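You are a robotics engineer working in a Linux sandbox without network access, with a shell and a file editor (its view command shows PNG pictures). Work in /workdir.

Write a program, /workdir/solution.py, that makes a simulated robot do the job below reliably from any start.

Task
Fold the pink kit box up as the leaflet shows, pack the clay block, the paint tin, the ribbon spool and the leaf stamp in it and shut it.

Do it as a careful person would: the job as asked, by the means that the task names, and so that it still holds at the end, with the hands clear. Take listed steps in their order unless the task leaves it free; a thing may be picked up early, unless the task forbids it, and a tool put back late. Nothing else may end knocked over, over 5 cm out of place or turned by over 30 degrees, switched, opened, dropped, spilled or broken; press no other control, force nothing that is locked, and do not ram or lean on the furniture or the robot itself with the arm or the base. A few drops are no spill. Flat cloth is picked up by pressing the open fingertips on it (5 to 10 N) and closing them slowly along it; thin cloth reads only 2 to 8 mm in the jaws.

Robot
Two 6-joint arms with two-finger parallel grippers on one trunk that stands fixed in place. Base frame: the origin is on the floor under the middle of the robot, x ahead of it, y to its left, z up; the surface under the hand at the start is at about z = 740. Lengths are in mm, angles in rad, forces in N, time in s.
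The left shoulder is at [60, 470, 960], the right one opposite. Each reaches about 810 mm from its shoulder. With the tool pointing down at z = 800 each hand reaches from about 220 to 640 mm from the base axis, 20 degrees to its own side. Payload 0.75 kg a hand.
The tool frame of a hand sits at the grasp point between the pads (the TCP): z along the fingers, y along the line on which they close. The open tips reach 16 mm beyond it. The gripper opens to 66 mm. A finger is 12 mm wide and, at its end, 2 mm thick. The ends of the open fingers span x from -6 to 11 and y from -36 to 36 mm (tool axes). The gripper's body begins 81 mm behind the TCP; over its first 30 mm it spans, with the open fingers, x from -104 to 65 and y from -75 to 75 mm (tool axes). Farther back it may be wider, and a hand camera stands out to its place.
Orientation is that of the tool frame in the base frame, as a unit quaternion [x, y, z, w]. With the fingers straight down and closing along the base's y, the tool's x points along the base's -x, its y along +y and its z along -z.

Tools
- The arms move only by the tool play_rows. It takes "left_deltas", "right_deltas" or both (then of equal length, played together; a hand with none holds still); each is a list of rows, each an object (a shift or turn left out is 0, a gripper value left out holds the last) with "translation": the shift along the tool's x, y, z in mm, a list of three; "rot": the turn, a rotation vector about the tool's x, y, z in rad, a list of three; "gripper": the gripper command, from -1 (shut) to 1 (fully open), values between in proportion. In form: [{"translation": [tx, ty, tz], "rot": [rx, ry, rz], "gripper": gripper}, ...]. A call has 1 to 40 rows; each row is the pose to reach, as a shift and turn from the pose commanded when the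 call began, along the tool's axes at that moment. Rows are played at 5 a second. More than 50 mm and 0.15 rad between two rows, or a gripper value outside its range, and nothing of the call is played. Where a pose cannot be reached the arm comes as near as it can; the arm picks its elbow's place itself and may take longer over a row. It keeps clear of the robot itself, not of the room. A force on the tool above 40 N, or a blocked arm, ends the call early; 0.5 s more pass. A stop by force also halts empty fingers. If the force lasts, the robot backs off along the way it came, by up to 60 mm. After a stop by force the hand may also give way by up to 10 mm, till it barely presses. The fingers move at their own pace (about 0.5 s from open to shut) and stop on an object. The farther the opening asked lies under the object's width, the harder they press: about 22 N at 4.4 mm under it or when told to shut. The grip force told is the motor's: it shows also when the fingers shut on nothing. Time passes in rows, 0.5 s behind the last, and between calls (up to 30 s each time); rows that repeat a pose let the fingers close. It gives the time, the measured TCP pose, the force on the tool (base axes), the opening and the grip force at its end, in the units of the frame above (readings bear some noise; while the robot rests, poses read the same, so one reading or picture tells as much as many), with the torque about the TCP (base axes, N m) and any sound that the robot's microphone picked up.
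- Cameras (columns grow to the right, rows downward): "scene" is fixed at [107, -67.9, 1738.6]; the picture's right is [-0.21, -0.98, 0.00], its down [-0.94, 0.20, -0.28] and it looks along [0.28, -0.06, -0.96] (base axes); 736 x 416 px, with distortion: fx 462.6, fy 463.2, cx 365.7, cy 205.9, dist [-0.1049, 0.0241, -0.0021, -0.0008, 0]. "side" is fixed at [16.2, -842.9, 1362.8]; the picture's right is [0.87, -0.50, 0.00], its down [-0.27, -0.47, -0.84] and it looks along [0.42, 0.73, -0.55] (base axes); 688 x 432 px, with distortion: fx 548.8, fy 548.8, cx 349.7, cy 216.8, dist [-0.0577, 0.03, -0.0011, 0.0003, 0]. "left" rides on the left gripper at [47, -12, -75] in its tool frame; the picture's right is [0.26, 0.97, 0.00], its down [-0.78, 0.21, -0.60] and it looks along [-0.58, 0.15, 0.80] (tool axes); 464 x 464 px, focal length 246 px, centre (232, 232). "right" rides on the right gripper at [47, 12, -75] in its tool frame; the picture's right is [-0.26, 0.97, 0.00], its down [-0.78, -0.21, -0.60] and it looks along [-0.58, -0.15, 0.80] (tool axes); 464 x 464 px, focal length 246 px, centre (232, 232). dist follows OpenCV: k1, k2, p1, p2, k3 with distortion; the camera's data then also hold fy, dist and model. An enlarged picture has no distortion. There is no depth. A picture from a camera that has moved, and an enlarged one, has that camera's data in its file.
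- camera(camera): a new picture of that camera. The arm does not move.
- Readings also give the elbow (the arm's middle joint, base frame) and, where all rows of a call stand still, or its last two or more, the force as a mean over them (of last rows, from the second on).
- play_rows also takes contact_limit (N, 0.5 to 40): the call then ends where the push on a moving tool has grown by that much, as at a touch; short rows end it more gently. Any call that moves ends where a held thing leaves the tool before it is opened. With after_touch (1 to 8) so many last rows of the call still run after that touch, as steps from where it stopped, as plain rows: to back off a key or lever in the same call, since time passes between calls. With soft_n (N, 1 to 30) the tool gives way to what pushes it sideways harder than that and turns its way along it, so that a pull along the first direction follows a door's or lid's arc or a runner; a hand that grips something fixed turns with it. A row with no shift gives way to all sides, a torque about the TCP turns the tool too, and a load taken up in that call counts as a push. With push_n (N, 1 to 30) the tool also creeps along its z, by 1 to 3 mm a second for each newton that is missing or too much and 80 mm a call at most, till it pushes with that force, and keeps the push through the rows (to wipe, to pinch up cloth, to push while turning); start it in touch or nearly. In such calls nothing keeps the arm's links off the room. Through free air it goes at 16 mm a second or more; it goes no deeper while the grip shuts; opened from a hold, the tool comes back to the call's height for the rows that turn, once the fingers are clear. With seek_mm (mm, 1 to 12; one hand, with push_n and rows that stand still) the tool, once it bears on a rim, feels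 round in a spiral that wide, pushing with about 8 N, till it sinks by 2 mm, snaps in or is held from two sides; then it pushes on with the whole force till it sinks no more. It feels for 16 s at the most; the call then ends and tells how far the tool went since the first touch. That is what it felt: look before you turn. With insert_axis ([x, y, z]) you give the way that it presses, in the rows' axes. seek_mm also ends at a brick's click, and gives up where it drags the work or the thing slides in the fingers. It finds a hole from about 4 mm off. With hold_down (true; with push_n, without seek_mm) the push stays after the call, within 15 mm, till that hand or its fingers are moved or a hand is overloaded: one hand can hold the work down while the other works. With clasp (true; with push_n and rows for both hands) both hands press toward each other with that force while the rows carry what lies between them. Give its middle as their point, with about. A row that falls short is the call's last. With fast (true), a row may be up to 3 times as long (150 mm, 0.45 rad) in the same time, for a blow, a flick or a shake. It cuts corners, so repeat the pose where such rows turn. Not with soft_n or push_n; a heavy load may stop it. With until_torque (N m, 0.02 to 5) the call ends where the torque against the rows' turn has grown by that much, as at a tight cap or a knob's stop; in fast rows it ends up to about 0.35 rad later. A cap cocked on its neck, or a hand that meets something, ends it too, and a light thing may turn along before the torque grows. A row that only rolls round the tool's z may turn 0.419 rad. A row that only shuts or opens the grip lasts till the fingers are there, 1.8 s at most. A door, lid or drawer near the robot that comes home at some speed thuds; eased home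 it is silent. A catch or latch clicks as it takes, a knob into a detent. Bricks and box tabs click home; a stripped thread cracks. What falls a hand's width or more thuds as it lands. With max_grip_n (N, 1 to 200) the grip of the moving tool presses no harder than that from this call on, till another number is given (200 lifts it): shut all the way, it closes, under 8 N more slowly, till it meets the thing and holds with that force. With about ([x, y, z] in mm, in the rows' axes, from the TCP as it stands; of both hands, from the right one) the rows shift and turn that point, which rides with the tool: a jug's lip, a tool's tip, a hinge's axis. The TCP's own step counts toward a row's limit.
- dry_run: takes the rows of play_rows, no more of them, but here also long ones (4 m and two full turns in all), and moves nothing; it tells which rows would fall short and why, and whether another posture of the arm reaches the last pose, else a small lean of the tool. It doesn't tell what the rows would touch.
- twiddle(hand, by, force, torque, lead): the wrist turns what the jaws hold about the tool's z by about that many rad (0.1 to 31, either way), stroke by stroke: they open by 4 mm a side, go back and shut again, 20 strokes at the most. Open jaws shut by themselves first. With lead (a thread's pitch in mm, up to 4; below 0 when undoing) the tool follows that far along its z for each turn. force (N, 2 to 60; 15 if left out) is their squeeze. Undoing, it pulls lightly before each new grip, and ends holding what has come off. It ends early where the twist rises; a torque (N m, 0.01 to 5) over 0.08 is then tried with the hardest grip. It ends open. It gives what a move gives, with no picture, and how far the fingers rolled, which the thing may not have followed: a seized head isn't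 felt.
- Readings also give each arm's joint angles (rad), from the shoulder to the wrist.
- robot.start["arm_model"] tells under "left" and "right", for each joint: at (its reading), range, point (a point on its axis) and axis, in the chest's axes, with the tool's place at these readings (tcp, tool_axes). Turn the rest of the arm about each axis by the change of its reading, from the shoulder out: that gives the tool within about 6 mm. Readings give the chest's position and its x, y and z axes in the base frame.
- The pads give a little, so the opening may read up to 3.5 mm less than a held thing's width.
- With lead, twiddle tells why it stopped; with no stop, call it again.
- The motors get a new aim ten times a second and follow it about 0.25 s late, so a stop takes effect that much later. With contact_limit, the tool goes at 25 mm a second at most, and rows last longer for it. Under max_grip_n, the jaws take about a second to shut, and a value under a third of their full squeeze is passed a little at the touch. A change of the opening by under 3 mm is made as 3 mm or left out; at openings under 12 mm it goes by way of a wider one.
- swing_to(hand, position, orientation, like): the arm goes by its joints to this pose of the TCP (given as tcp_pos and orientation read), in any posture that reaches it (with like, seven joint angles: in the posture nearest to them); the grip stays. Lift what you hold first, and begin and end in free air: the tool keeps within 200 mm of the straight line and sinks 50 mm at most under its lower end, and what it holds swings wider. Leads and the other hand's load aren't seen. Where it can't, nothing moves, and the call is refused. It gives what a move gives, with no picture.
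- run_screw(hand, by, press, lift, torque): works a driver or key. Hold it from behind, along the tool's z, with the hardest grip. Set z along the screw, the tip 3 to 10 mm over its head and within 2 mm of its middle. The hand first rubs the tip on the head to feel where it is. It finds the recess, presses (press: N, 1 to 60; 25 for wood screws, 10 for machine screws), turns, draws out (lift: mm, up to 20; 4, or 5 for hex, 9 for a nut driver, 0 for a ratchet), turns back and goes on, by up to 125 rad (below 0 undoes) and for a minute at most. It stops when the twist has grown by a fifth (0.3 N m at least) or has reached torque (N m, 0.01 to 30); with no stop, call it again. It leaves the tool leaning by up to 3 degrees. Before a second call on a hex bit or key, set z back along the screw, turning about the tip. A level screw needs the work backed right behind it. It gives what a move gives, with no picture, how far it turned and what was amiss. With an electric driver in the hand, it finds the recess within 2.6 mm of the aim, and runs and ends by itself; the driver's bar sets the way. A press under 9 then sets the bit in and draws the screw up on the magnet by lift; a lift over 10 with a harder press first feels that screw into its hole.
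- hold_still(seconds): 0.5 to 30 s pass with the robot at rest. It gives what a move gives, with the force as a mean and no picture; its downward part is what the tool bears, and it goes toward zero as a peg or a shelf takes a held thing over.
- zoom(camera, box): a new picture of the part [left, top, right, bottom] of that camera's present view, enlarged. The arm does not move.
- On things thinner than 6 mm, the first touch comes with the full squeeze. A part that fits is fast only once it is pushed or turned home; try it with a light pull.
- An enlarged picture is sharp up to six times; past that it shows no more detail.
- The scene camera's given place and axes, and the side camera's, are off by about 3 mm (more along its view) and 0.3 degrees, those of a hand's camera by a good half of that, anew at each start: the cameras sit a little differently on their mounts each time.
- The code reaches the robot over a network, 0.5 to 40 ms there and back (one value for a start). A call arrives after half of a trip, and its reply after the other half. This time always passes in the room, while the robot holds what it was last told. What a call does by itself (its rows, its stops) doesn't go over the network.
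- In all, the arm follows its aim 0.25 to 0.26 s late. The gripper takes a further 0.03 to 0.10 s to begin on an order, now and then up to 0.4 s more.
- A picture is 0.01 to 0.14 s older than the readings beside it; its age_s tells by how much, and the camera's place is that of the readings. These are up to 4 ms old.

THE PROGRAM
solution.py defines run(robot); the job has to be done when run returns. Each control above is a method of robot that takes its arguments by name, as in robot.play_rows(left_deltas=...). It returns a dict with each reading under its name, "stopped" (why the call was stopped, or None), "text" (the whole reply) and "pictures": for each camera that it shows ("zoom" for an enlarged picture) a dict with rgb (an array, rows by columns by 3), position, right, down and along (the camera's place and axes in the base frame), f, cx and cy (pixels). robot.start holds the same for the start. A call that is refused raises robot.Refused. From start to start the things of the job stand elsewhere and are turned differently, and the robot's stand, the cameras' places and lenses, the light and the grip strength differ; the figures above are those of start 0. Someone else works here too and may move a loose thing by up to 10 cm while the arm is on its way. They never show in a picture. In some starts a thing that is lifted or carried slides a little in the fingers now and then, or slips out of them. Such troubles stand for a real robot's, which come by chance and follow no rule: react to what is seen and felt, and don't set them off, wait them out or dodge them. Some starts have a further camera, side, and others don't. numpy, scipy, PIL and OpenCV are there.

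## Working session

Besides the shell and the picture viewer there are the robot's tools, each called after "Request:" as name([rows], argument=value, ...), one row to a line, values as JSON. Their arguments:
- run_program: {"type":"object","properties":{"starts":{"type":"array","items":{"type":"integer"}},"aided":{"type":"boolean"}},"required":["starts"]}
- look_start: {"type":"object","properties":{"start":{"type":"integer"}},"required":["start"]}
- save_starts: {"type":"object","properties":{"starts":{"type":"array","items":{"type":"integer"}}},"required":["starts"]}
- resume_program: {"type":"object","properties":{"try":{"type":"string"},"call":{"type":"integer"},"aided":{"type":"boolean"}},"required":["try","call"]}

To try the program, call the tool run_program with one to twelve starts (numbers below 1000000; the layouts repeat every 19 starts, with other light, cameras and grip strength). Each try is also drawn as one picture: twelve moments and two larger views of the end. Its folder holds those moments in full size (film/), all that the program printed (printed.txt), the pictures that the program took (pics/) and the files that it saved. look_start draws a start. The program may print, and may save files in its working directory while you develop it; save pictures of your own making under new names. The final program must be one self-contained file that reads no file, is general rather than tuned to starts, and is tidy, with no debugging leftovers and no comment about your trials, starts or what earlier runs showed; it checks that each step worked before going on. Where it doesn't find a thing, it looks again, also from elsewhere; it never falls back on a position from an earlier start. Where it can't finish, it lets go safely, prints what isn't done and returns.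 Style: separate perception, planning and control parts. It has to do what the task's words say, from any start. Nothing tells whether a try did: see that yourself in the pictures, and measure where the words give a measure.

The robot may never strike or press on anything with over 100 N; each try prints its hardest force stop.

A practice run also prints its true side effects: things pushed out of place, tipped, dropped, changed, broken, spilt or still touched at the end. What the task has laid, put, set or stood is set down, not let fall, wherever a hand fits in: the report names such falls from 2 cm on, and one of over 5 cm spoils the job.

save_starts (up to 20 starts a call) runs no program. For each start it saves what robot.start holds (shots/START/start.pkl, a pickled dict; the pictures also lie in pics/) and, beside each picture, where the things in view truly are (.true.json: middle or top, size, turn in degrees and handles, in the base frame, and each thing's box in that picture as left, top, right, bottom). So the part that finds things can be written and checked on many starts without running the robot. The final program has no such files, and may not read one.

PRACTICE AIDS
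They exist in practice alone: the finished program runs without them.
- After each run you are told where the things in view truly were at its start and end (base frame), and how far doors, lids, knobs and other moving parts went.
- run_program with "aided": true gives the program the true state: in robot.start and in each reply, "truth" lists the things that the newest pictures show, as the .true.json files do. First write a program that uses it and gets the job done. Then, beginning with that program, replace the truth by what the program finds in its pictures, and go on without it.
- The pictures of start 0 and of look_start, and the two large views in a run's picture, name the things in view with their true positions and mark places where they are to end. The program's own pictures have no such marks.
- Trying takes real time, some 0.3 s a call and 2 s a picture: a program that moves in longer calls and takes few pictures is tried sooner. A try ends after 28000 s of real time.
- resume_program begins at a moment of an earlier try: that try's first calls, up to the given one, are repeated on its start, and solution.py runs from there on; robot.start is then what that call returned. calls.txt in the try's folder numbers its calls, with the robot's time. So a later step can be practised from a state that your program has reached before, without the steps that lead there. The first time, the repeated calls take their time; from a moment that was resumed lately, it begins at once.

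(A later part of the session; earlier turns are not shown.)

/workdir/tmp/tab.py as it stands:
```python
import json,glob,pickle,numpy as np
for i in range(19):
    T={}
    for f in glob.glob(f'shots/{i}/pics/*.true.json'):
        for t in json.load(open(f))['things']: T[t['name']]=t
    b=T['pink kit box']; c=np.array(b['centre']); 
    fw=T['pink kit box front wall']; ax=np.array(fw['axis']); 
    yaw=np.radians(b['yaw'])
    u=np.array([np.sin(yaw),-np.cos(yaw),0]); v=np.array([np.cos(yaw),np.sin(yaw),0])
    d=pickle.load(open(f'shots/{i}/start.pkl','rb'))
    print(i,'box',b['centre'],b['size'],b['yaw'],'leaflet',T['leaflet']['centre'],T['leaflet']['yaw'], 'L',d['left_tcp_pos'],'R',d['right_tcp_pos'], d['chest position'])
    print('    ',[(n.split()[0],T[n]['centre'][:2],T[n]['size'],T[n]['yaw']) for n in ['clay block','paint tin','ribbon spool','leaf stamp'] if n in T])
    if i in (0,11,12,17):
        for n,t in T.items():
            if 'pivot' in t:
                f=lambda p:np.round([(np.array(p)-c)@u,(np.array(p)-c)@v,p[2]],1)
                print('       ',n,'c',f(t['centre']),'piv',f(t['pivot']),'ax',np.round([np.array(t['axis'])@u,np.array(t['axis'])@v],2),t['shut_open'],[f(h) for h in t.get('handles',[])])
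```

```bash
cd /workdir; sed -i "s/T\['leaflet'\]\['centre'\],T\['leaflet'\]\['yaw'\]/T.get('leaflet',{}).get('centre'),T.get('leaflet',{}).get('yaw')/" tmp/tab.py; python3 tmp/tab.py | grep -v "^        pink kit box \(wall top\|inner\)" | cut -c1-260; ls -R runs | head -50; head -c 1500 runs/002_start0/printed.txt
```

```text
0 box [307.0, -155.0, 741.0] [173.0, 183.0, 3.0] 125.0 leaflet [588.0, -376.0, 873.0] -126.0 L [351.7, 44.1, 989.9] R [353.2, -281.4, 1037.4] [-0.0, -0.0, 960.0]
     [('clay', [428.0, 95.0], [75.0, 50.0, 18.0], -58.0), ('paint', [523.0, 59.0], [46.0, 46.0, 19.0], -125.0), ('ribbon', [555.0, -169.0], [52.0, 52.0, 18.0], -138.0), ('leaf', [591.0, -82.0], [50.0, 34.0, 19.0], -108.0)]
        pink kit box right front ear c [116.8 111.1 741. ] piv [ 88.  111.7 741. ] ax [ 0. -1.] [90.0, 0.0] [array([139.8, 107.2, 741. ])]
        pink kit box front wall c [1.162e+02 4.000e-01 7.410e+02] piv [9.18e+01 4.00e-01 7.41e+02] ax [ 0. -1.] [90.0, 0.0] []
        pink kit box right side c [ -0.8 110.4 741. ] piv [-2.00e-01  8.68e+01  7.41e+02] ax [1. 0.] [90.0, 0.0] []
        pink kit box left side c [   0.8 -110.4  741. ] piv [  0.8 -86.  741. ] ax [-1. -0.] [90.0, 0.0] []
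        pink kit box left back ear c [-114.6 -111.4  741. ] piv [ -87.2 -112.3  741. ] ax [-0.  1.] [90.0, 0.0] [array([-134.9, -102.1,  741. ])]
        pink kit box left front ear c [ 118.4 -109.8  741. ] piv [  89.3 -111.3  741. ] ax [ 0. -1.] [90.0, 0.0] [array([ 141.1, -100. ,  741. ])]
        pink kit box back wall c [-115.4   -1.   741. ] piv [-91.  -1. 741.] ax [-0.  1.] [90.0, 0.0] []
1 box [297.0, -95.0, 741.0] [173.0, 183.0, 3.0] 149.0 leaflet None None L [350.5, 50.8, 994.3] R [335.3, -250.1, 1049.9] [-0.1, 0.1, 959.9]
     [('clay', [437.0, 120.0], [75.0, 50.0, 18.0], -75.0), ('paint', [510.0, 2.0], [46.0, 46.0, 19.0], -108.0), ('ribbon', [503.0, -208.0], [52.0, 52.0, 18.0], -155.0), ('leaf', [590.0, -127.0], [50.0, 34.0, 19.0], -83.0)]
2 box [280.0, -105.0, 741.0] [173.0, 183.0, 3.0] 140.0 leaflet [469.0, -500.0, 873.0] -143.0 L [284.1, 59.0, 1068.7] R [458.4, -307.2, 981.6] [0.0, -0.1, 960.1]
     [('clay', [487.0, 77.0], [75.0, 50.0, 18.0], -51.0), ('paint', [531.0, -36.0], [46.0, 46.0, 19.0], -168.0), ('ribbon', [426.0, -257.0], [52.0, 52.0, 18.0], -105.0), ('leaf', [599.0, -121.0], [50.0, 34.0, 19.0], -129.0)]
3 box [279.0, -139.0, 741.0] [173.0, 183.0, 3.0] 154.0 leaflet None None L [339.0, 102.3, 1018.3] R [379.6, -175.5, 986.6] [-0.2, -0.1, 959.9]
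     [('clay', [431.0, 75.0], [75.0, 50.0, 18.0], -44.0), ('paint', [527.0, 82.0], [46.0, 46.0, 19.0], -170.0), ('ribbon', [533.0, -130.0], [52.0, 52.0, 18.0], -141.0), ('leaf', [554.0, -14.0], [50.0, 34.0, 19.0], -136.0)]
4 box [283.0, -152.0, 741.0] [173.0, 183.0, 3.0] 130.0 leaflet [467.0, -459.0, 873.0] -134.0 L [333.3, 119.1, 1043.3] R [442.2, -275.8, 989.8] [-0.0, -0.1, 959.9]
     [('clay', [516.0, 105.0], [75.0, 50.0, 18.0], -56.0), ('paint', [486.0, -10.0], [46.0, 46.0, 19.0], -144.0), ('ribbon', [528.0, -137.0], [52.0, 52.0, 18.0], -140.0), ('leaf', [625.0, -89.0], [50.0, 34.0, 19.0], -121.0)]
5 box [331.0, -135.0, 741.0] [173.0, 183.0, 3.0] 140.0 leaflet [489.0, -474.0, 873.0] -128.0 L [341.7, 93.7, 976.9] R [381.6, -296.4, 1062.7] [-0.1, 0.0, 960.0]
     [('clay', [491.0, 110.0], [75.0, 50.0, 18.0], -37.0), ('paint', [553.0, 53.0], [46.0, 46.0, 19.0], -134.0), ('ribbon', [524.0, -193.0], [52.0, 52.0, 18.0], -118.0), ('leaf', [597.0, -105.0], [50.0, 34.0, 19.0], -106.0)]
6 box [301.0, -93.0, 741.0] [173.0, 183.0, 3.0] 125.0 leaflet [490.0, -468.0, 873.0] -142.0 L [273.9, 95.9, 1065.7] R [368.9, -197.8, 1021.7] [-0.2, 0.1, 960.0]
     [('clay', [422.0, 122.0], [75.0, 50.0, 18.0], -45.0), ('paint', [507.0, 63.0], [46.0, 46.0, 19.0], -158.0), ('ribbon', [435.0, -231.0], [52.0, 52.0, 18.0], -169.0), ('leaf', [621.0, -104.0], [50.0, 34.0, 19.0], -129.0)]
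7 box [286.0, -116.0, 741.0] [173.0, 183.0, 3.0] 118.0 leaflet [577.0, -365.0, 873.0] -131.0 L [285.4, 52.7, 1072.3] R [362.8, -206.9, 980.9] [0.1, -0.0, 960.0]
     [('clay', [396.0, 90.0], [75.0, 50.0, 18.0], -16.0), ('paint', [514.0, -10.0], [46.0, 46.0, 19.0], -152.0), ('ribbon', [568.0, -139.0], [52.0, 52.0, 18.0], -172.0), ('leaf', [624.0, -59.0], [50.0, 34.0, 19.0], -100.0)]
8 box [308.0, -152.0, 741.0] [173.0, 183.0, 3.0] 115.0 leaflet [443.0, -480.0, 873.0] -139.0 L [341.6, 94.6, 1041.1] R [397.7, -261.5, 1062.7] [-0.1, -0.1, 959.8]
     [('clay', [473.0, 78.0], [75.0, 50.0, 18.0], -78.0), ('paint', [593.0, -47.0], [46.0, 46.0, 19.0], -110.0), ('ribbon', [630.0, -222.0], [52.0, 52.0, 18.0], -129.0), ('leaf', [657.0, -131.0], [50.0, 34.0, 19.0], -100.0)]
9 box [322.0, -91.0, 741.0] [173.0, 183.0, 3.0] 139.0 leaflet [398.0, -483.0, 873.0] -144.0 L [339.0, 102.7, 1037.6] R [395.7, -470.6, 1032.2] [-0.1, 0.1, 959.9]
     [('clay', [455.0, 97.0], [75.0, 50.0, 18.0], -38.0), ('paint', [577.0, 16.0], [46.0, 46.0, 19.0], -161.0), ('ribbon', [551.0, -223.0], [52.0, 52.0, 18.0], -117.0), ('leaf', [611.0, -95.0], [50.0, 34.0, 19.0], -103.0)]
10 box [317.0, -192.0, 741.0] [173.0, 183.0, 3.0] 124.0 leaflet [393.0, -472.0, 873.0] -132.0 L [344.8, 81.0, 995.5] R [339.1, -245.4, 998.9] [0.1, 0.0, 960.1]
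     [('clay', [432.0, 104.0], [75.0, 50.0, 18.0], -62.0), ('paint', [535.0, 40.0], [46.0, 46.0, 19.0], -97.0), ('ribbon', [527.0, -194.0], [52.0, 52.0, 18.0], -135.0), ('leaf', [596.0, -161.0], [50.0, 34.0, 19.0], -142.0)]
11 box [334.0, -234.0, 741.0] [173.0, 183.0, 3.0] 155.0 leaflet [598.0, -358.0, 873.0] -130.0 L [347.7, 66.6, 985.9] R [426.0, -337.7, 1057.4] [-0.2, -0.1, 960.0]
     [('clay', [505.0, 86.0], [75.0, 50.0, 18.0], -42.0), ('paint', [425.0, 1.0], [46.0, 46.0, 19.0], -160.0), ('ribbon', [527.0, -194.0], [52.0, 52.0, 18.0], -135.0), ('leaf', [558.0, -113.0], [50.0, 34.0, 19.0], -96.0)]
        pink kit box right front ear c [117.1 110.9 741. ] piv [ 88.1 111.7 741. ] ax [ 0. -1.] [90.0, 0.0] [array([139.8, 107.1, 741. ])]
        pink kit box front wall c [115.4   0.9 741. ] piv [9.13e+01 6.00e-01 7.41e+02] ax [ 0. -1.] [90.0, 0.0] []
        pink kit box left side c [-3.000e-01 -1.105e+02  7.410e+02] piv [-6.00e-01 -8.63e+01  7.41e+02] ax [-1. -0.] [90.0, 0.0] []
        pink kit box left back ear c [-115.3 -110.   741. ] piv [ -88.5 -110.8  741. ] ax [-0.  1.] [90.0, 0.0] [array([-136.1, -101. ,  741. ])]
        pink kit box back wall c [-115.9    0.   741. ] piv [-9.17e+01  3.00e-01  7.41e+02] ax [-0.  1.] [90.0, 0.0] []
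        pink kit box left lid wing c [-230.  -100.6  741. ] piv [-226.4  -82.4  741. ] ax [-1. -0.] [90.0, 0.0] [array([-240.2, -114.2,  741. ])]
        pink kit box left front ear c [ 117.3 -109.7  741. ] piv [  88.2 -111.1  741. ] ax [ 0. -1.] [90.0, 0.0] [array([ 139.5, -100.4,  741. ])]
12 box [298.0, -121.0, 741.0] [173.0, 183.0, 3.0] 138.0 leaflet None None L [348.7, 59.8, 981.9] R [313.6, -164.7, 1055.3] [-0.1, 0.1, 960.0]
     [('clay', [452.0, 87.0], [75.0, 50.0, 18.0], -83.0), ('paint', [582.0, 45.0], [46.0, 46.0, 19.0], -165.0), ('ribbon', [550.0, -205.0], [52.0, 52.0, 18.0], -110.0), ('leaf', [603.0, -141.0], [50.0, 34.0, 19.0], -82.0)]
        pink kit box right front ear c [117.6 110.  741. ] piv [ 88.7 110.8 741. ] ax [-0. -1.] [90.0, 0.0] [array([140.8, 105.2, 741. ])]
        pink kit box front wall c [ 1.161e+02 -4.000e-01  7.410e+02] piv [ 9.20e+01 -6.00e-01  7.41e+02] ax [-0. -1.] [90.0, 0.0] []
        pink kit box right side c [1.000e-01 1.105e+02 7.410e+02] piv [3.00e-01 8.64e+01 7.41e+02] ax [ 1. -0.] [90.0, 0.0] []
        pink kit box left front ear c [ 117.4 -110.9  741. ] piv [  88.3 -111.5  741. ] ax [-0. -1.] [90.0, 0.0] [array([ 139.8, -101.5,  741. ])]
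        pink kit box left side c [ 5.000e-01 -1.112e+02  7.410e+02] piv [ 4.00e-01 -8.71e+01  7.41e+02] ax [-1.  0.] [90.0, 0.0] []
        pink kit box back wall c [-1.154e+02 -3.000e-01  7.410e+02] piv [-9.14e+01 -2.00e-01  7.41e+02] ax [0. 1.] [90.0, 0.0] []
        pink kit box left back ear c [-115.6 -110.8  741. ] piv [ -88.  -111.5  741. ] ax [0. 1.] [90.0, 0.0] [array([-135.6, -100.5,  741. ])]
        pink kit box lid c [-2.259e+02 -2.000e-01  7.410e+02] piv [-1.395e+02 -5.000e-01  7.410e+02] ax [0. 1.] [90.0, 0.0] []
13 box [323.0, -135.0, 741.0] [173.0, 183.0, 3.0] 116.0 leaflet [420.0, -500.0, 873.0] -147.0 L [338.3, 104.3, 1035.9] R [400.6, -226.9, 986.9] [-0.0, 0.1, 960.2]
     [('clay', [448.0, 70.0], [75.0, 50.0, 18.0], -51.0), ('paint', [540.0, 21.0], [46.0, 46.0, 19.0], -157.0), ('ribbon', [581.0, -250.0], [52.0, 52.0, 18.0], -159.0), ('leaf', [598.0, -63.0], [50.0, 34.0, 19.0], -144.0)]
14 box [335.0, -131.0, 741.0] [173.0, 183.0, 3.0] 154.0 leaflet None None L [277.7, 83.7, 1061.7] R [358.4, -216.4, 992.2] [-0.2, 0.1, 959.9]
     [('clay', [422.0, 85.0], [75.0, 50.0, 18.0], -31.0), ('paint', [572.0, 9.0], [46.0, 46.0, 19.0], -131.0), ('ribbon', [588.0, -178.0], [52.0, 52.0, 18.0], -137.0), ('leaf', [607.0, -87.0], [50.0, 34.0, 19.0], -132.0)]
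15 box [298.0, -178.0, 741.0] [173.0, 183.0, 3.0] 130.0 leaflet [540.0, -408.0, 873.0] -134.0 L [352.1, 41.6, 1008.9] R [332.5, -253.6, 1070.0] [-0.1, 0.0, 960.1]
     [('clay', [453.0, 88.0], [75.0, 50.0, 18.0], -30.0), ('paint', [520.0, -39.0], [46.0, 46.0, 19.0], -118.0), ('ribbon', [544.0, -165.0], [52.0, 52.0, 18.0], -140.0), ('leaf', [602.0, -116.0], [50.0, 34.0, 19.0], -89.0)]
16 box [309.0, -204.0, 741.0] [173.0, 183.0, 3.0] 131.0 leaflet [517.0, -418.0, 873.0] -139.0 L [286.7, 42.8, 1040.7] R [364.7, -205.2, 1006.2] [0.0, -0.0, 960.0]
     [('clay', [487.0, 81.0], [75.0, 50.0, 18.0], -64.0), ('paint', [394.0, 52.0], [46.0, 46.0, 19.0], -143.0), ('ribbon', [626.0, -131.0], [52.0, 52.0, 18.0], -157.0), ('leaf', [559.0, -26.0], [50.0, 34.0, 19.0], -139.0)]
17 box [326.0, -152.0, 741.0] [173.0, 183.0, 3.0] 142.0 leaflet [397.0, -459.0, 873.0] -134.0 L [348.0, 66.2, 1037.7] R [367.9, -199.0, 1014.2] [0.1, -0.1, 960.1]
     [('clay', [421.0, 78.0], [75.0, 50.0, 18.0], -35.0), ('paint', [561.0, 27.0], [46.0, 46.0, 19.0], -145.0), ('ribbon', [585.0, -162.0], [52.0, 52.0, 18.0], -117.0), ('leaf', [570.0, -77.0], [50.0, 34.0, 19.0], -128.0)]
        pink kit box left side c [  -0.8 -111.   741. ] piv [-7.00e-01 -8.68e+01  7.41e+02] ax [-1.    0.01] [90.0, 0.0] []
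        pink kit box left back ear c [-116.1 -109.7  741. ] piv [ -89.  -110.2  741. ] ax [0.01 1.  ] [90.0, 0.0] [array([-136.3, -100.1,  741. ])]
        pink kit box back wall c [-1.16e+02  7.00e-01  7.41e+02] piv [-9.18e+01  6.00e-01  7.41e+02] ax [0.01 1.  ] [90.0, 0.0] []
        pink kit box right front ear c [118.3 110.2 741. ] piv [ 88.4 111.  741. ] ax [-0.01 -1.  ] [90.0, 0.0] [array([140.5, 106. , 741. ])]
        pink kit box left front ear c [ 116.  -111.1  741. ] piv [  87.4 -111.9  741. ] ax [-0.01 -1.  ] [90.0, 0.0] [array([ 139.2, -101.9,  741. ])]
        pink kit box front wall c [ 1.16e+02 -7.00e-01  7.41e+02] piv [ 9.18e+01 -6.00e-01  7.41e+02] ax [-0.01 -1.  ] [90.0, 0.0] []
        pink kit box right side c [  0.  110.4 741. ] piv [7.00e-01 8.68e+01 7.41e+02] ax [ 1.   -0.01] [90.0, 0.0] []
18 box [294.0, -118.0, 741.0] [173.0, 183.0, 3.0] 127.0 leaflet [400.0, -481.0, 873.0] -150.0 L [283.0, 63.5, 1047.2] R [395.8, -469.9, 1036.7] [-0.0, -0.0, 960.0]
     [('clay', [414.0, 124.0], [75.0, 50.0, 18.0], -49.0), ('paint', [538.0, 64.0], [46.0, 46.0, 19.0], -100.0), ('ribbon', [563.0, -230.0], [52.0, 52.0, 18.0], -136.0), ('leaf', [589.0, -88.0], [50.0, 34.0, 19.0], -91.0)]
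runs:
002_start0

runs/002_start0:
calls.txt
film
film.png
pics
printed.txt
solution.py

runs/002_start0/film:
00_0s.png
01_0s.png
02_0s.png
03_0s.png
04_0s.png
05_0s.png
06_0s.png
07_0s.png
08_0s.png
09_0s.png
10_0s.png
11_0s.png

runs/002_start0/pics:
000_left.json
000_left.png
000_right.json
000_right.png
000_scene.json
000_scene.png
000_side.json
000_side.png
001_zoom.json
001_zoom.png
002_zoom.json
002_zoom.png
003_zoom.json
003_zoom.png
004_zoom.json
004_zoom.png
005_zoom.json
005_zoom.png
['Refused', 'start']
[{'name': 'pink kit box', 'centre': [307.0, -155.0, 741.0], 'size': [173.0, 183.0, 3.0], 'yaw': 125.0, 'tilt': 0, 'foot_top_z': [740.0, 743.0]}, {'name': 'clay block', 'centre': [428.0, 95.0, 749.0], 'size': [75.0, 50.0, 18.0], 'yaw': -58.0, 'tilt': 0, 'foot_top_z': [740.0, 758.0]}, {'name': 'pink kit box inside', 'top': [306.0, -156.0, 743.0], 'size': [146.0, 146.0], 'yaw': 125.0}, {'name': 'paint tin', 'centre': [523.0, 59.0, 749.0], 'size': [46.0, 46.0, 19.0], 'yaw': -125.0, 'tilt': 0, 'foot_top_z': [740.0, 759.0]}, {'name': 'ribbon spool', 'centre': [555.0, -169.0, 749.0], 'size': [52.0, 52.0, 18.0], 'yaw': -138.0, 'tilt': 0, 'foot_top_z': [740.0, 758.0]}, {'name': 'leaf stamp', 'centre': [591.0, -82.0, 749.0], 'size': [50.0, 34.0, 19.0], 'yaw': -108.0, 'tilt': 0, 'foot_top_z': [740.0, 759.0]}, {'name': 'pink kit box right front ear', 'centre': [339.0, 3.0, 741.0], 'handles': [[360.0, 13.0, 741.0]], 'moves': 'turns', 'axis': [0.58, -0.82, 0.0], 'pivot': [315.0, -13.0, 741.0], 'now': -0.0, 'shut_open': [90.0, 0.0]}, {'name': 'pink kit box wall top', 'centre': [424.0, -72.0, 741.0], 'moves': 'turns', 'axis': [0.58, -0.82, 0.0], 'pivot': [421.0, -74.0, 741.0], 'now': -0.0, 'shut_open': [90.0, 0.0]}, {'name': 'pink kit box inner wall', 'centre': [446.0, -56.0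, 741.0], 'handles': [[459.0, -47.0, 741.0]], 'moves': 'turns', 'axis': [0.58, -0.82, 0.0], 'pivot': [427.0, -70.0, 741.0], 'now': 0.0, 'shut_open': [90.0, 0.0]}, {'name': 'pink kit box front wall', '
```

```bash
cd /workdir; cat > lib0.py <<'E'
import numpy as np, pickle
from scipy.spatial.transform import Rotation as Rot, Slerp
np.set_printoptions(precision=1,suppress=True,linewidth=200)
def unit(v): v=np.asarray(v,float); return v/np.linalg.norm(v)
def frame(z,x):
    z=unit(z); x=np.asarray(x,float); x=unit(x-z*(x@z)); return np.column_stack([x,np.cross(z,x),z])
class Bot:
    def __init__(s,robot):
        s.r=robot; s.last=robot.start
        s.cmd={h:s.pose(h) for h in('left','right')}
    def pose(s,h):
        return np.array(s.last[h+'_tcp_pos']),Rot.from_quat(s.last[h+'_orientation']).as_matrix()
    def rows(s,h,P,R,n):
        p0,R0=s.cmd[h]; rv=Rot.from_matrix(R0.T@R).as_rotvec(); t=R0.T@(np.array(P)-p0)
        return [{'translation':list(map(float,t*(i+1)/n)),'rot':list(map(float,rv*(i+1)/n))} for i in range(n)]
    def need(s,h,P,R,step=30,rstep=0.12):
        p0,R0=s.cmd[h]
        return int(max(1,np.ceil(np.linalg.norm(P-p0)/step),np.ceil(Rot.from_matrix(R0.T@R).magnitude()/rstep)))
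    def go(s,step=30,grip=None,opt={},**T):
        n=max(s.need(h,np.array(T[h][0]),T[h][1],step) for h in T)
        a={h+'_deltas':s.rows(h,*T[h],n) for h in T}
        if grip is not None:
            for k in a:
                for r in a[k]: r['gripper']=grip
        s.last=s.r.play_rows(**a,**opt)
        for h in T: s.cmd[h]=(np.array(T[h][0],float),T[h][1])
        for h in T:
            p,R=s.pose(h); print(h,'cmd',s.cmd[h][0],'got',p,'rot err',np.degrees(Rot.from_matrix(R@T[h][1].T).as_rotvec()),'F',s.last[h+'_wrist_force'],s.last['stopped'])
        return s.last
E
cat > solution.py <<'E'
import sys; sys.path.insert(0,'/workdir')
from lib0 import *
def run(robot):
    b=Bot(robot)
    # camera looks along (-.58,-.15,.8) tool
    d=unit([0.81,-0.59,0])
    R=frame([d[0]*0.35,d[1]*0.35,-0.94],-d)
    r=b.go(right=([390,-230,950],R))
    print(r['text']); print(r.keys(), r['pictures'].keys())
    robot.camera(camera='right')
    for box in ([20,100,240,320],[220,100,440,320],[20,240,240,460],[220,240,440,460]):
        robot.zoom(camera='right',box=box)
    d=unit([-0.5,-0.8,0])
    r=b.go(right=([330,-200,950],frame([0,0,-1],[0,1,0])))
    r=b.go(right=([300,-200,900],frame([0,0,-1],[0.6,0.8,0])))
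    robot.camera(camera='right')
    r=b.go(right=([260,-230,860],frame([0,0,-1],[0.8,0.6,0])))
    robot.camera(camera='right')
    print(r['text'])
    print(robot.dry_run(right_deltas=[{'translation':[0,0,100]},{'translation':[100,0,100]},{'translation':[-100,0,100]},{'translation':[-200,0,100]}]))
E
```

```text
(no output)
```

Request:
run_program(starts=[0])

```text
start 0: the program ran to its end; ended at 7 s after 12 calls; force stops 0; side effects: none; picture: runs/003_start0/film.png
truly, at the start (base frame, mm): pink kit box middle [307.0, -155.0, 741.0], turned 125.0 degrees; clay block middle [428.0, 95.0, 749.0], turned -58.0 degrees; pink kit box inside top [306.0, -156.0, 743.0], turned 125.0 degrees; paint tin middle [523.0, 59.0, 749.0], turned -125.0 degrees; ribbon spool middle [555.0, -169.0, 749.0], turned -138.0 degrees; leaf stamp middle [591.0, -82.0, 749.0], turned -108.0 degrees; pink kit box right front ear middle [339.0, 3.0, 741.0], turned to -0.0 degrees (shut 90.0, open 0.0); pink kit box wall top middle [424.0, -72.0, 741.0], turned to -0.0 degrees (shut 90.0, open 0.0); pink kit box inner wall middle [446.0, -56.0, 741.0], turned to 0.0 degrees (shut 90.0, open 0.0); pink kit box front wall middle [402.0, -88.0, 741.0], turned to -0.0 degrees (shut 90.0, open 0.0); pink kit box right side middle [243.0, -65.0, 741.0], turned to 0.0 degrees (shut 90.0, open 0.0); pink kit box left side middle [371.0, -245.0, 741.0], turned to 0.0 degrees (shut 90.0, open 0.0); pink kit box left back ear middle [277.0, -312.0, 741.0], turned to 0.0 degrees (shut 90.0, open 0.0); leaflet middle [588.0, -376.0, 873.0], turned -126.0 degrees; pink kit box left front ear middle [467.0, -177.0, 741.0], turned to -0.0 degrees (shut 90.0, open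 0.0); pink kit box back wall middle [213.0, -222.0, 741.0], turned to -0.0 degrees (shut 90.0, open 0.0)
truly, at the end (base frame, mm): pink kit box middle [307.0, -155.0, 741.0], turned 125.0 degrees; clay block middle [428.0, 95.0, 749.0], turned -58.0 degrees; pink kit box inside top [306.0, -156.0, 743.0], turned 125.0 degrees; paint tin middle [523.0, 59.0, 749.0], turned -125.0 degrees; ribbon spool middle [555.0, -169.0, 749.0], turned -138.0 degrees; leaf stamp middle [591.0, -82.0, 749.0], turned -108.0 degrees; pink kit box left side middle [371.0, -245.0, 741.0], turned to 0.0 degrees (shut 90.0, open 0.0); pink kit box back wall middle [213.0, -222.0, 741.0], turned to -0.0 degrees (shut 90.0, open 0.0); pink kit box left back ear middle [277.0, -312.0, 741.0], turned to 0.0 degrees (shut 90.0, open 0.0); pink kit box right side middle [243.0, -65.0, 741.0], turned to 0.0 degrees (shut 90.0, open 0.0); pink kit box front wall middle [402.0, -88.0, 741.0], turned to -0.0 degrees (shut 90.0, open 0.0); pink kit box left front ear middle [467.0, -177.0, 741.0], turned to -0.0 degrees (shut 90.0, open 0.0); pink kit box right back ear middle [149.0, -131.0, 741.0], turned to 0.0 degrees (shut 90.0, open 0.0); pink kit box wall top middle [424.0, -72.0, 741.0], turned to -0.0 degrees (shut 90.0, open 0.0); pink kit box lid middle [123.0, -286.0, 741.0], turned to 0.0 degrees (shut 90.0, open 0.0); pink kit box right front ear middle [339.0, 3.0, 741.0], turned to -0.0 degrees (shut 90.0, open 0.0)
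truly, parts that move: pink kit box right front ear turns from 90 (shut) to 0 (open) degrees: -0 at the start, -0 to -0 on the way, -0 at the end; pink kit box wall top turns from 90 (shut) to 0 (open) degrees: -0 at the start, -0 to -0 on the way, -0 at the end; pink kit box inner wall turns from 90 (shut) to 0 (open) degrees: 0 at the start, 0 to 0 on the way, 0 at the end; pink kit box front wall turns from 90 (shut) to 0 (open) degrees: -0 at the start, -0 to -0 on the way, -0 at the end; pink kit box right side turns from 90 (shut) to 0 (open) degrees: 0 at the start, 0 to 0 on the way, 0 at the end; pink kit box left side turns from 90 (shut) to 0 (open) degrees: 0 at the start, 0 to 0 on the way, 0 at the end; pink kit box left back ear turns from 90 (shut) to 0 (open) degrees: 0 at the start, 0 to 0 on the way, 0 at the end; pink kit box left front ear turns from 90 (shut) to 0 (open) degrees: -0 at the start, -0 to -0 on the way, -0 at the end
ight_orientation: [0.306, 0.936, -0.053, 0.167]
right_wrist_force: [-2.0, -2.5, -0.6]
right_moment: [-0.14, 0.14, -0.07]
right_finger_gap: 66.1
right_gripper_force: 0.2
right_joint angles: [0.794, 0.168, 0.0, 1.758, -0.377, 1.187, 1.564]
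right_elbow: [136.0, -392.1, 1246.0]
right joints allow a turn about the tool's z of: [1.396, -4.538]
chest position: [-0.0, -0.0, 960.0]
chest axes: [[1.0, 0.0, 0.0], [0.0, 1.0, 0.0], [0.0, 0.0, 1.0]]
dict_keys(['stopped', 'text', 'time', 'left_tcp_pos', 'left_orientation', 'left_wrist_force', 'left_moment', 'left_finger_gap', 'left_gripper_force', 'left_joint angles', 'left_elbow', 'right_tcp_pos', 'right_orientation', 'right_wrist_force', 'right_moment', 'right_finger_gap', 'right_gripper_force', 'right_joint angles', 'right_elbow', "right joints allow a turn about the tool's z of", 'chest position', 'chest axes', 'pictures']) dict_keys([])
right cmd [ 330. -200.  950.] got [ 331.3 -198.9  943.2] rot err [-1.1  0.5  0.5] F [5.7, 5.3, 0.6] None
right cmd [ 300. -200.  900.] got [ 301.5 -201.1  897.6] rot err [-0.8  0.3  0.3] F [3.9, 4.1, 0.0] None
right cmd [ 260. -230.  860.] got [ 299.8 -201.9  895.3] rot err [-0.7  0.6 16.1] F [3.9, 4.5, -0.7] None
time: 7.1
left_tcp_pos: [351.5, 44.5, 989.4]
left_orientation: [0.001, 1.0, 0.007, -0.004]
left_wrist_force: [1.1, -1.4, 0.3]
left_moment: [0.05, 0.02, 0.01]
left_finger_gap: 66.1
left_gripper_force: 0.1
left_joint angles: [0.97, 0.604, 0.0, 0.913, 0.0, 1.641, 0.969]
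left_elbow: [184.0, 289.1, 1173.0]
right_tcp_pos: [299.8, -201.9, 895.3]
right_orientation: [0.895, 0.446, -0.007, 0.004]
right_wrist_force: [3.9, 4.5, -0.7]
right_moment: [-0.15, 0.09, 0.06]
right_finger_gap: 66.1
right_gripper_force: 0.0
right_joint angles: [0.843, 0.152, 0.0, 1.951, -0.002, 1.052, 3.06]
right_elbow: [129.9, -392.1, 1246.9]
right hand out of reach, approached as far as the arm can: row 1 (row 1: joint 6 at its end (1 is at the shoulder); short by 19.0 mm and 0.087 rad)
right joints allow a turn about the tool's z of: [0.0, -6.109]
chest position: [-0.0, -0.0, 960.0]
chest axes: [[1.0, 0.0, 0.0], [0.0, 1.0, 0.0], [0.0, 0.0, 1.0]]
{'stopped': None, 'text': "right hand would fall short: row 4 (row 4: the arm would meet the robot's body; short by 91.0 mm and 0.0 rad; no clear posture reaches the last pose from here)", 'right hand would fall short': "row 4 (row 4: the arm would meet the robot's body; short by 91.0 mm and 0.0 rad; no clear posture reaches the last pose from here)", 'pictures': {}}
```

```bash
cd /workdir; ls runs/003_start0/pics; cat runs/003_start0/calls.txt | cut -c1-200; python3 -c "
from PIL import Image
import glob
f=sorted(glob.glob('runs/003_start0/pics/*.png'))[4:]
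print(f)
W=Image.new('RGB',(464*4,464*2))
for i,x in enumerate(f): W.paste(Image.open(x),(464*(i%4),464*(i//4)))
W.save('tmp/a.png')"
```

```text
000_left.json
000_left.png
000_right.json
000_right.png
000_scene.json
000_scene.png
000_side.json
000_side.png
002_right.json
002_right.png
003_zoom.json
003_zoom.png
004_zoom.json
004_zoom.png
005_zoom.json
005_zoom.png
006_zoom.json
006_zoom.png
010_right.json
010_right.png
012_right.json
012_right.png
1 2.0 s play_rows
2 2.0 s camera
3 2.0 s zoom
4 2.1 s zoom
5 2.1 s zoom
6 2.2 s zoom
7 4.5 s play_rows
8 6.3 s play_rows
9 6.3 s camera
10 7.1 s play_rows
11 7.1 s camera
12 7.1 s dry_run
['runs/003_start0/pics/002_right.png', 'runs/003_start0/pics/003_zoom.png', 'runs/003_start0/pics/004_zoom.png', 'runs/003_start0/pics/005_zoom.png', 'runs/003_start0/pics/006_zoom.png', 'runs/003_start0/pics/010_right.png', 'runs/003_start0/pics/012_right.png']
```

View /workdir/tmp/a.png

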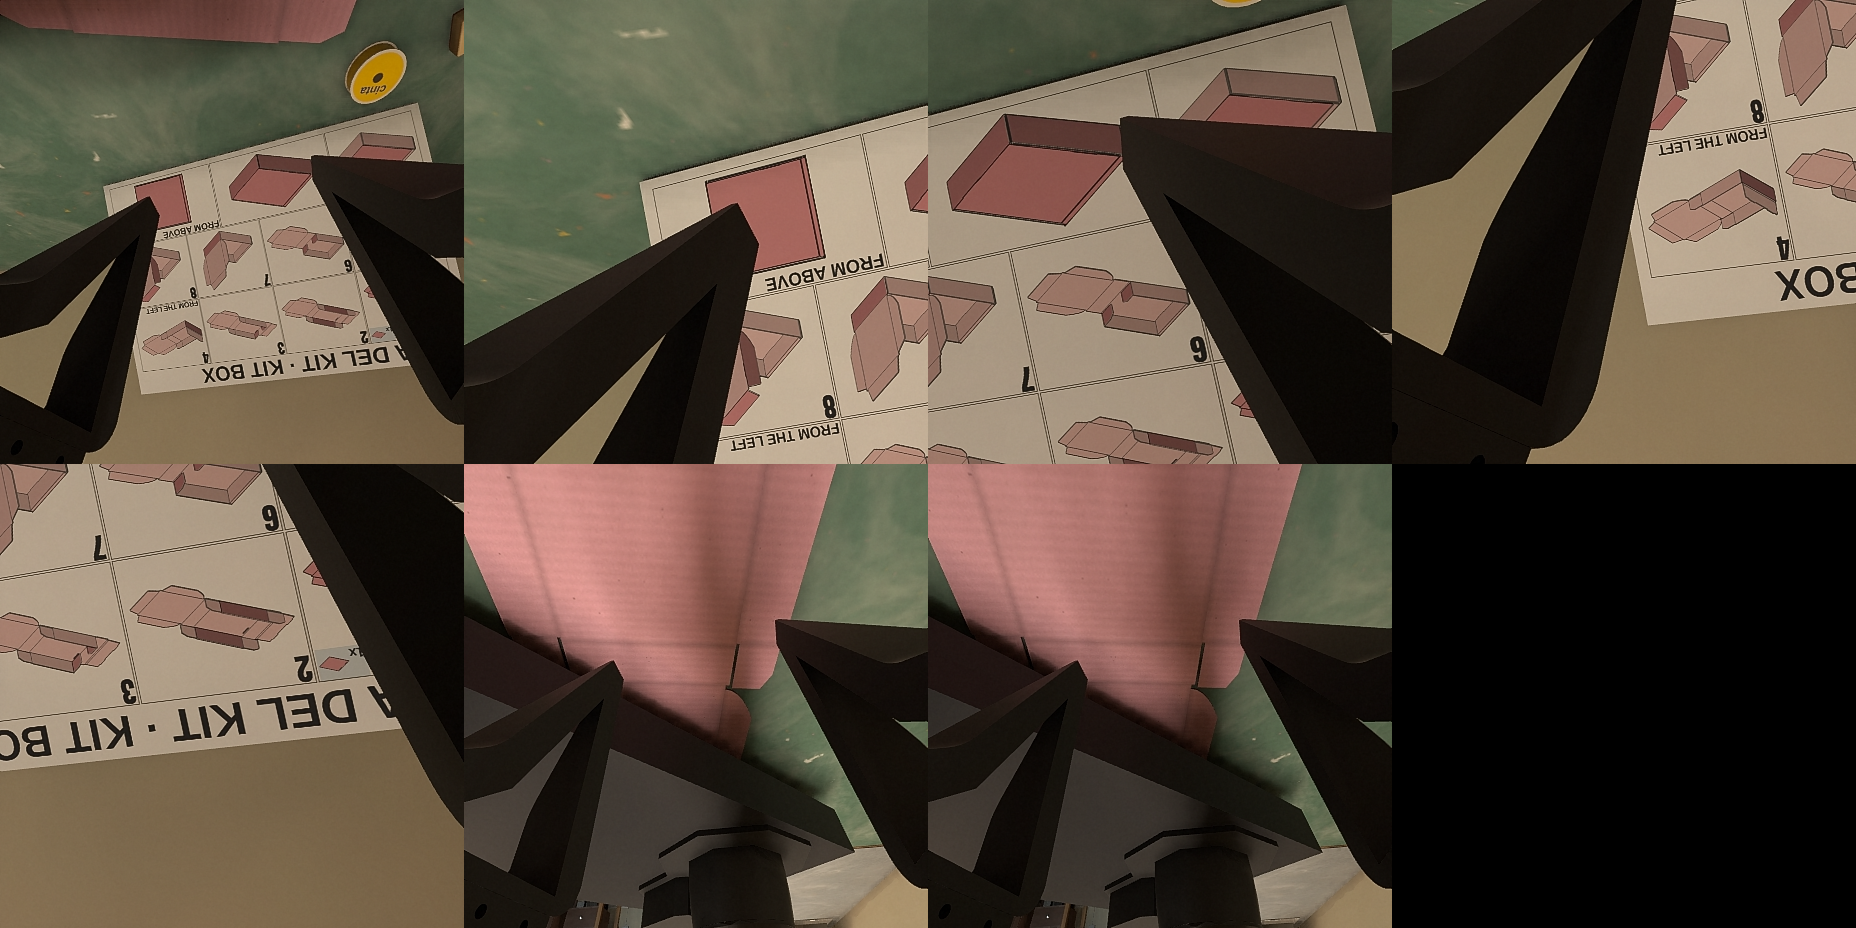

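```bash
cd /workdir; cat > solution.py <<'E'
import sys; sys.path.insert(0,'/workdir')
from lib0 import *
def run(robot):
    b=Bot(robot)
    r=b.go(right=([330,-130,950],frame([0,0,-1],[-1,0,0])),left=([330,200,1000],frame([0,0,-1],[-1,0,0])))
    robot.camera(camera='scene')
    for y in (5,45,85,115):
        for x in (390,480,560):
            robot.zoom(camera='scene',box=[x,y+(x-390)//10,x+122,y+(x-390)//10+69])
E
```

```text
(no output)
```

Request:
run_program(starts=[17])

```text
start 17: the program ran to its end; ended at 2 s after 14 calls; force stops 0; side effects: none; picture: runs/004_start17/film.png
truly, at the start (base frame, mm): pink kit box middle [326.0, -152.0, 741.0], turned 142.0 degrees; clay block middle [421.0, 78.0, 749.0], turned -35.0 degrees; pink kit box inside top [325.0, -153.0, 743.0], turned 142.0 degrees; paint tin middle [561.0, 27.0, 749.0], turned -145.0 degrees; ribbon spool middle [585.0, -162.0, 749.0], turned -117.0 degrees; leaf stamp middle [570.0, -77.0, 749.0], turned -128.0 degrees; pink kit box left side middle [413.0, -221.0, 741.0], turned to 0.0 degrees (shut 90.0, open 0.0); pink kit box left back ear middle [341.0, -311.0, 741.0], turned to 0.0 degrees (shut 90.0, open 0.0); pink kit box back wall middle [254.0, -243.0, 741.0], turned to -0.0 degrees (shut 90.0, open 0.0); pink kit box right front ear middle [312.0, 9.0, 741.0], turned to -0.0 degrees (shut 90.0, open 0.0); pink kit box left front ear middle [485.0, -129.0, 741.0], turned to -0.0 degrees (shut 90.0, open 0.0); pink kit box front wall middle [398.0, -61.0, 741.0], turned to -0.0 degrees (shut 90.0, open 0.0); leaflet middle [397.0, -459.0, 873.0], turned -134.0 degrees; pink kit box inner wall middle [431.0, -19.0, 741.0], turned to 0.0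 degrees (shut 90.0, open 0.0); pink kit box wall top middle [415.0, -40.0, 741.0], turned to -0.0 degrees (shut 90.0, open 0.0); pink kit box right side middle [239.0, -84.0, 741.0], turned to 0.0 degrees (shut 90.0, open 0.0)
truly, at the end (base frame, mm): pink kit box middle [326.0, -152.0, 741.0], turned 142.0 degrees; clay block middle [421.0, 78.0, 749.0], turned -35.0 degrees; pink kit box inside top [325.0, -153.0, 743.0], turned 142.0 degrees; paint tin middle [561.0, 27.0, 749.0], turned -145.0 degrees; ribbon spool middle [585.0, -162.0, 749.0], turned -117.0 degrees; leaf stamp middle [570.0, -77.0, 749.0], turned -128.0 degrees; pink kit box front wall middle [398.0, -61.0, 741.0], turned to -0.0 degrees (shut 90.0, open 0.0); pink kit box right side middle [239.0, -84.0, 741.0], turned to 0.0 degrees (shut 90.0, open 0.0); pink kit box left side middle [413.0, -221.0, 741.0], turned to 0.0 degrees (shut 90.0, open 0.0); pink kit box wall top middle [415.0, -40.0, 741.0], turned to -0.0 degrees (shut 90.0, open 0.0); pink kit box back wall middle [254.0, -243.0, 741.0], turned to -0.0 degrees (shut 90.0, open 0.0); pink kit box right front ear middle [312.0, 9.0, 741.0], turned to -0.0 degrees (shut 90.0, open 0.0); pink kit box left front ear middle [485.0, -129.0, 741.0], turned to -0.0 degrees (shut 90.0, open 0.0); pink kit box inner wall middle [431.0, -19.0, 741.0], turned to 0.0 degrees (shut 90.0, open 0.0); pink kit box right back ear middle [168.0, -174.0, 741.0], turned to 0.0 degrees (shut 90.0, open 0.0); pink kit box left back ear middle [341.0, -311.0, 741.0], turned to 0.0 degrees (shut 90.0, open 0.0)
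truly, parts that move: pink kit box left side turns from 90 (shut) to 0 (open) degrees: 0 at the start, 0 to 0 on the way, 0 at the end; pink kit box left back ear turns from 90 (shut) to 0 (open) degrees: 0 at the start, 0 to 0 on the way, 0 at the end; pink kit box back wall turns from 90 (shut) to 0 (open) degrees: -0 at the start, -0 to -0 on the way, -0 at the end; pink kit box right front ear turns from 90 (shut) to 0 (open) degrees: -0 at the start, -0 to -0 on the way, -0 at the end; pink kit box left front ear turns from 90 (shut) to 0 (open) degrees: -0 at the start, -0 to -0 on the way, -0 at the end; pink kit box front wall turns from 90 (shut) to 0 (open) degrees: -0 at the start, -0 to -0 on the way, -0 at the end; pink kit box inner wall turns from 90 (shut) to 0 (open) degrees: 0 at the start, 0 to 0 on the way, 0 at the end; pink kit box wall top turns from 90 (shut) to 0 (open) degrees: -0 at the start, -0 to -0 on the way, -0 at the end
right cmd [ 330. -130.  950.] got [ 333.1 -131.2  957.3] rot err [ 0.5 -0.5 -0.1] F [0.9, 0.0, 3.0] None
left cmd [ 330.  200. 1000.] got [332.2 196.6 996.8] rot err [0.6 0.7 0. ] F [5.5, -5.1, 2.8] None
```

```bash
cd /workdir; cat > tmp/mosaic.py <<'E'
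import cv2,glob,json,numpy as np
fs=sorted(glob.glob('runs/004_start17/pics/*zoom.png'))
F=json.load(open(fs[0][:-3]+'json')); 
ims=[(cv2.imread(f),json.load(open(f[:-3]+'json'))) for f in fs]
f0=np.mean([j['f'] for _,j in ims]); cx=max(j['cx']*f0/j['f'] for _,j in ims); cy=max(j['cy']*f0/j['f'] for _,j in ims)
W=np.zeros((1250,1900,3),np.uint8)
for im,j in ims:
    s=f0/j['f']; M=np.array([[s,0,cx-s*j['cx']],[0,s,cy-s*j['cy']]])
    w=cv2.warpAffine(im,M,(1900,1250)); m=cv2.warpAffine(np.ones(im.shape[:2],np.uint8)*255,M,(1900,1250))==255
    W[m]=w[m]
cv2.imwrite('tmp/leaflet.png',W)
E
python3 tmp/mosaic.py
```

```text
(no output)
```

View /workdir/tmp/leaflet.png

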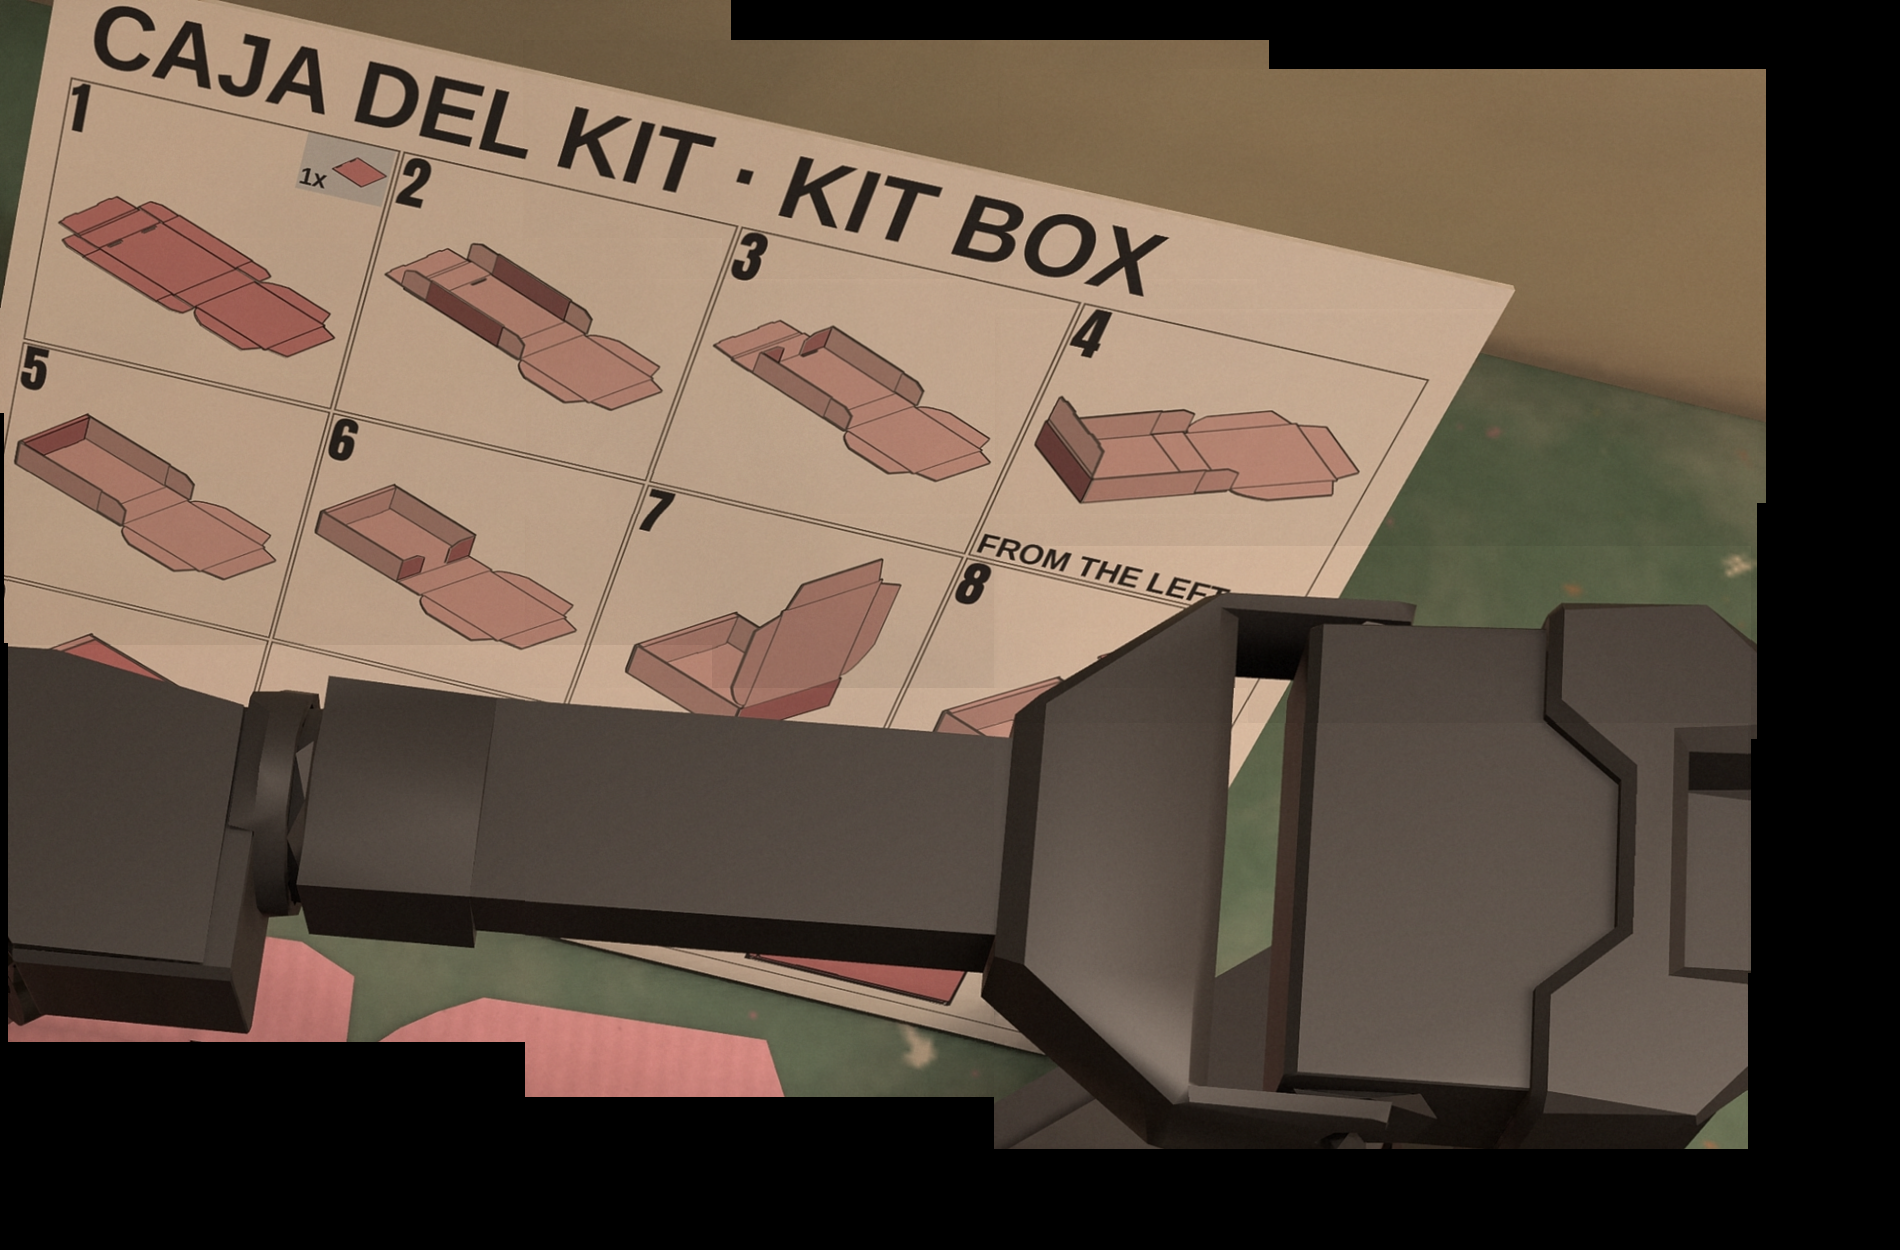

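```bash
cd /workdir; cat > solution.py <<'E'
import sys; sys.path.insert(0,'/workdir')
from lib0 import *
def run(robot):
    b=Bot(robot)
    robot.zoom(camera='scene',box=[160,0,300,110])
    robot.zoom(camera='scene',box=[200,20,320,90])
    robot.zoom(camera='scene',box=[190,70,310,140])
    robot.zoom(camera='scene',box=[170,135,290,205])
    r=b.go(right=([300,-120,900],frame([0,0,-1],[-1,0,0])),left=([330,200,1000],frame([0,0,-1],[-1,0,0])))
    robot.zoom(camera='side',box=[0,0,688,432])
E
```

```text
(no output)
```

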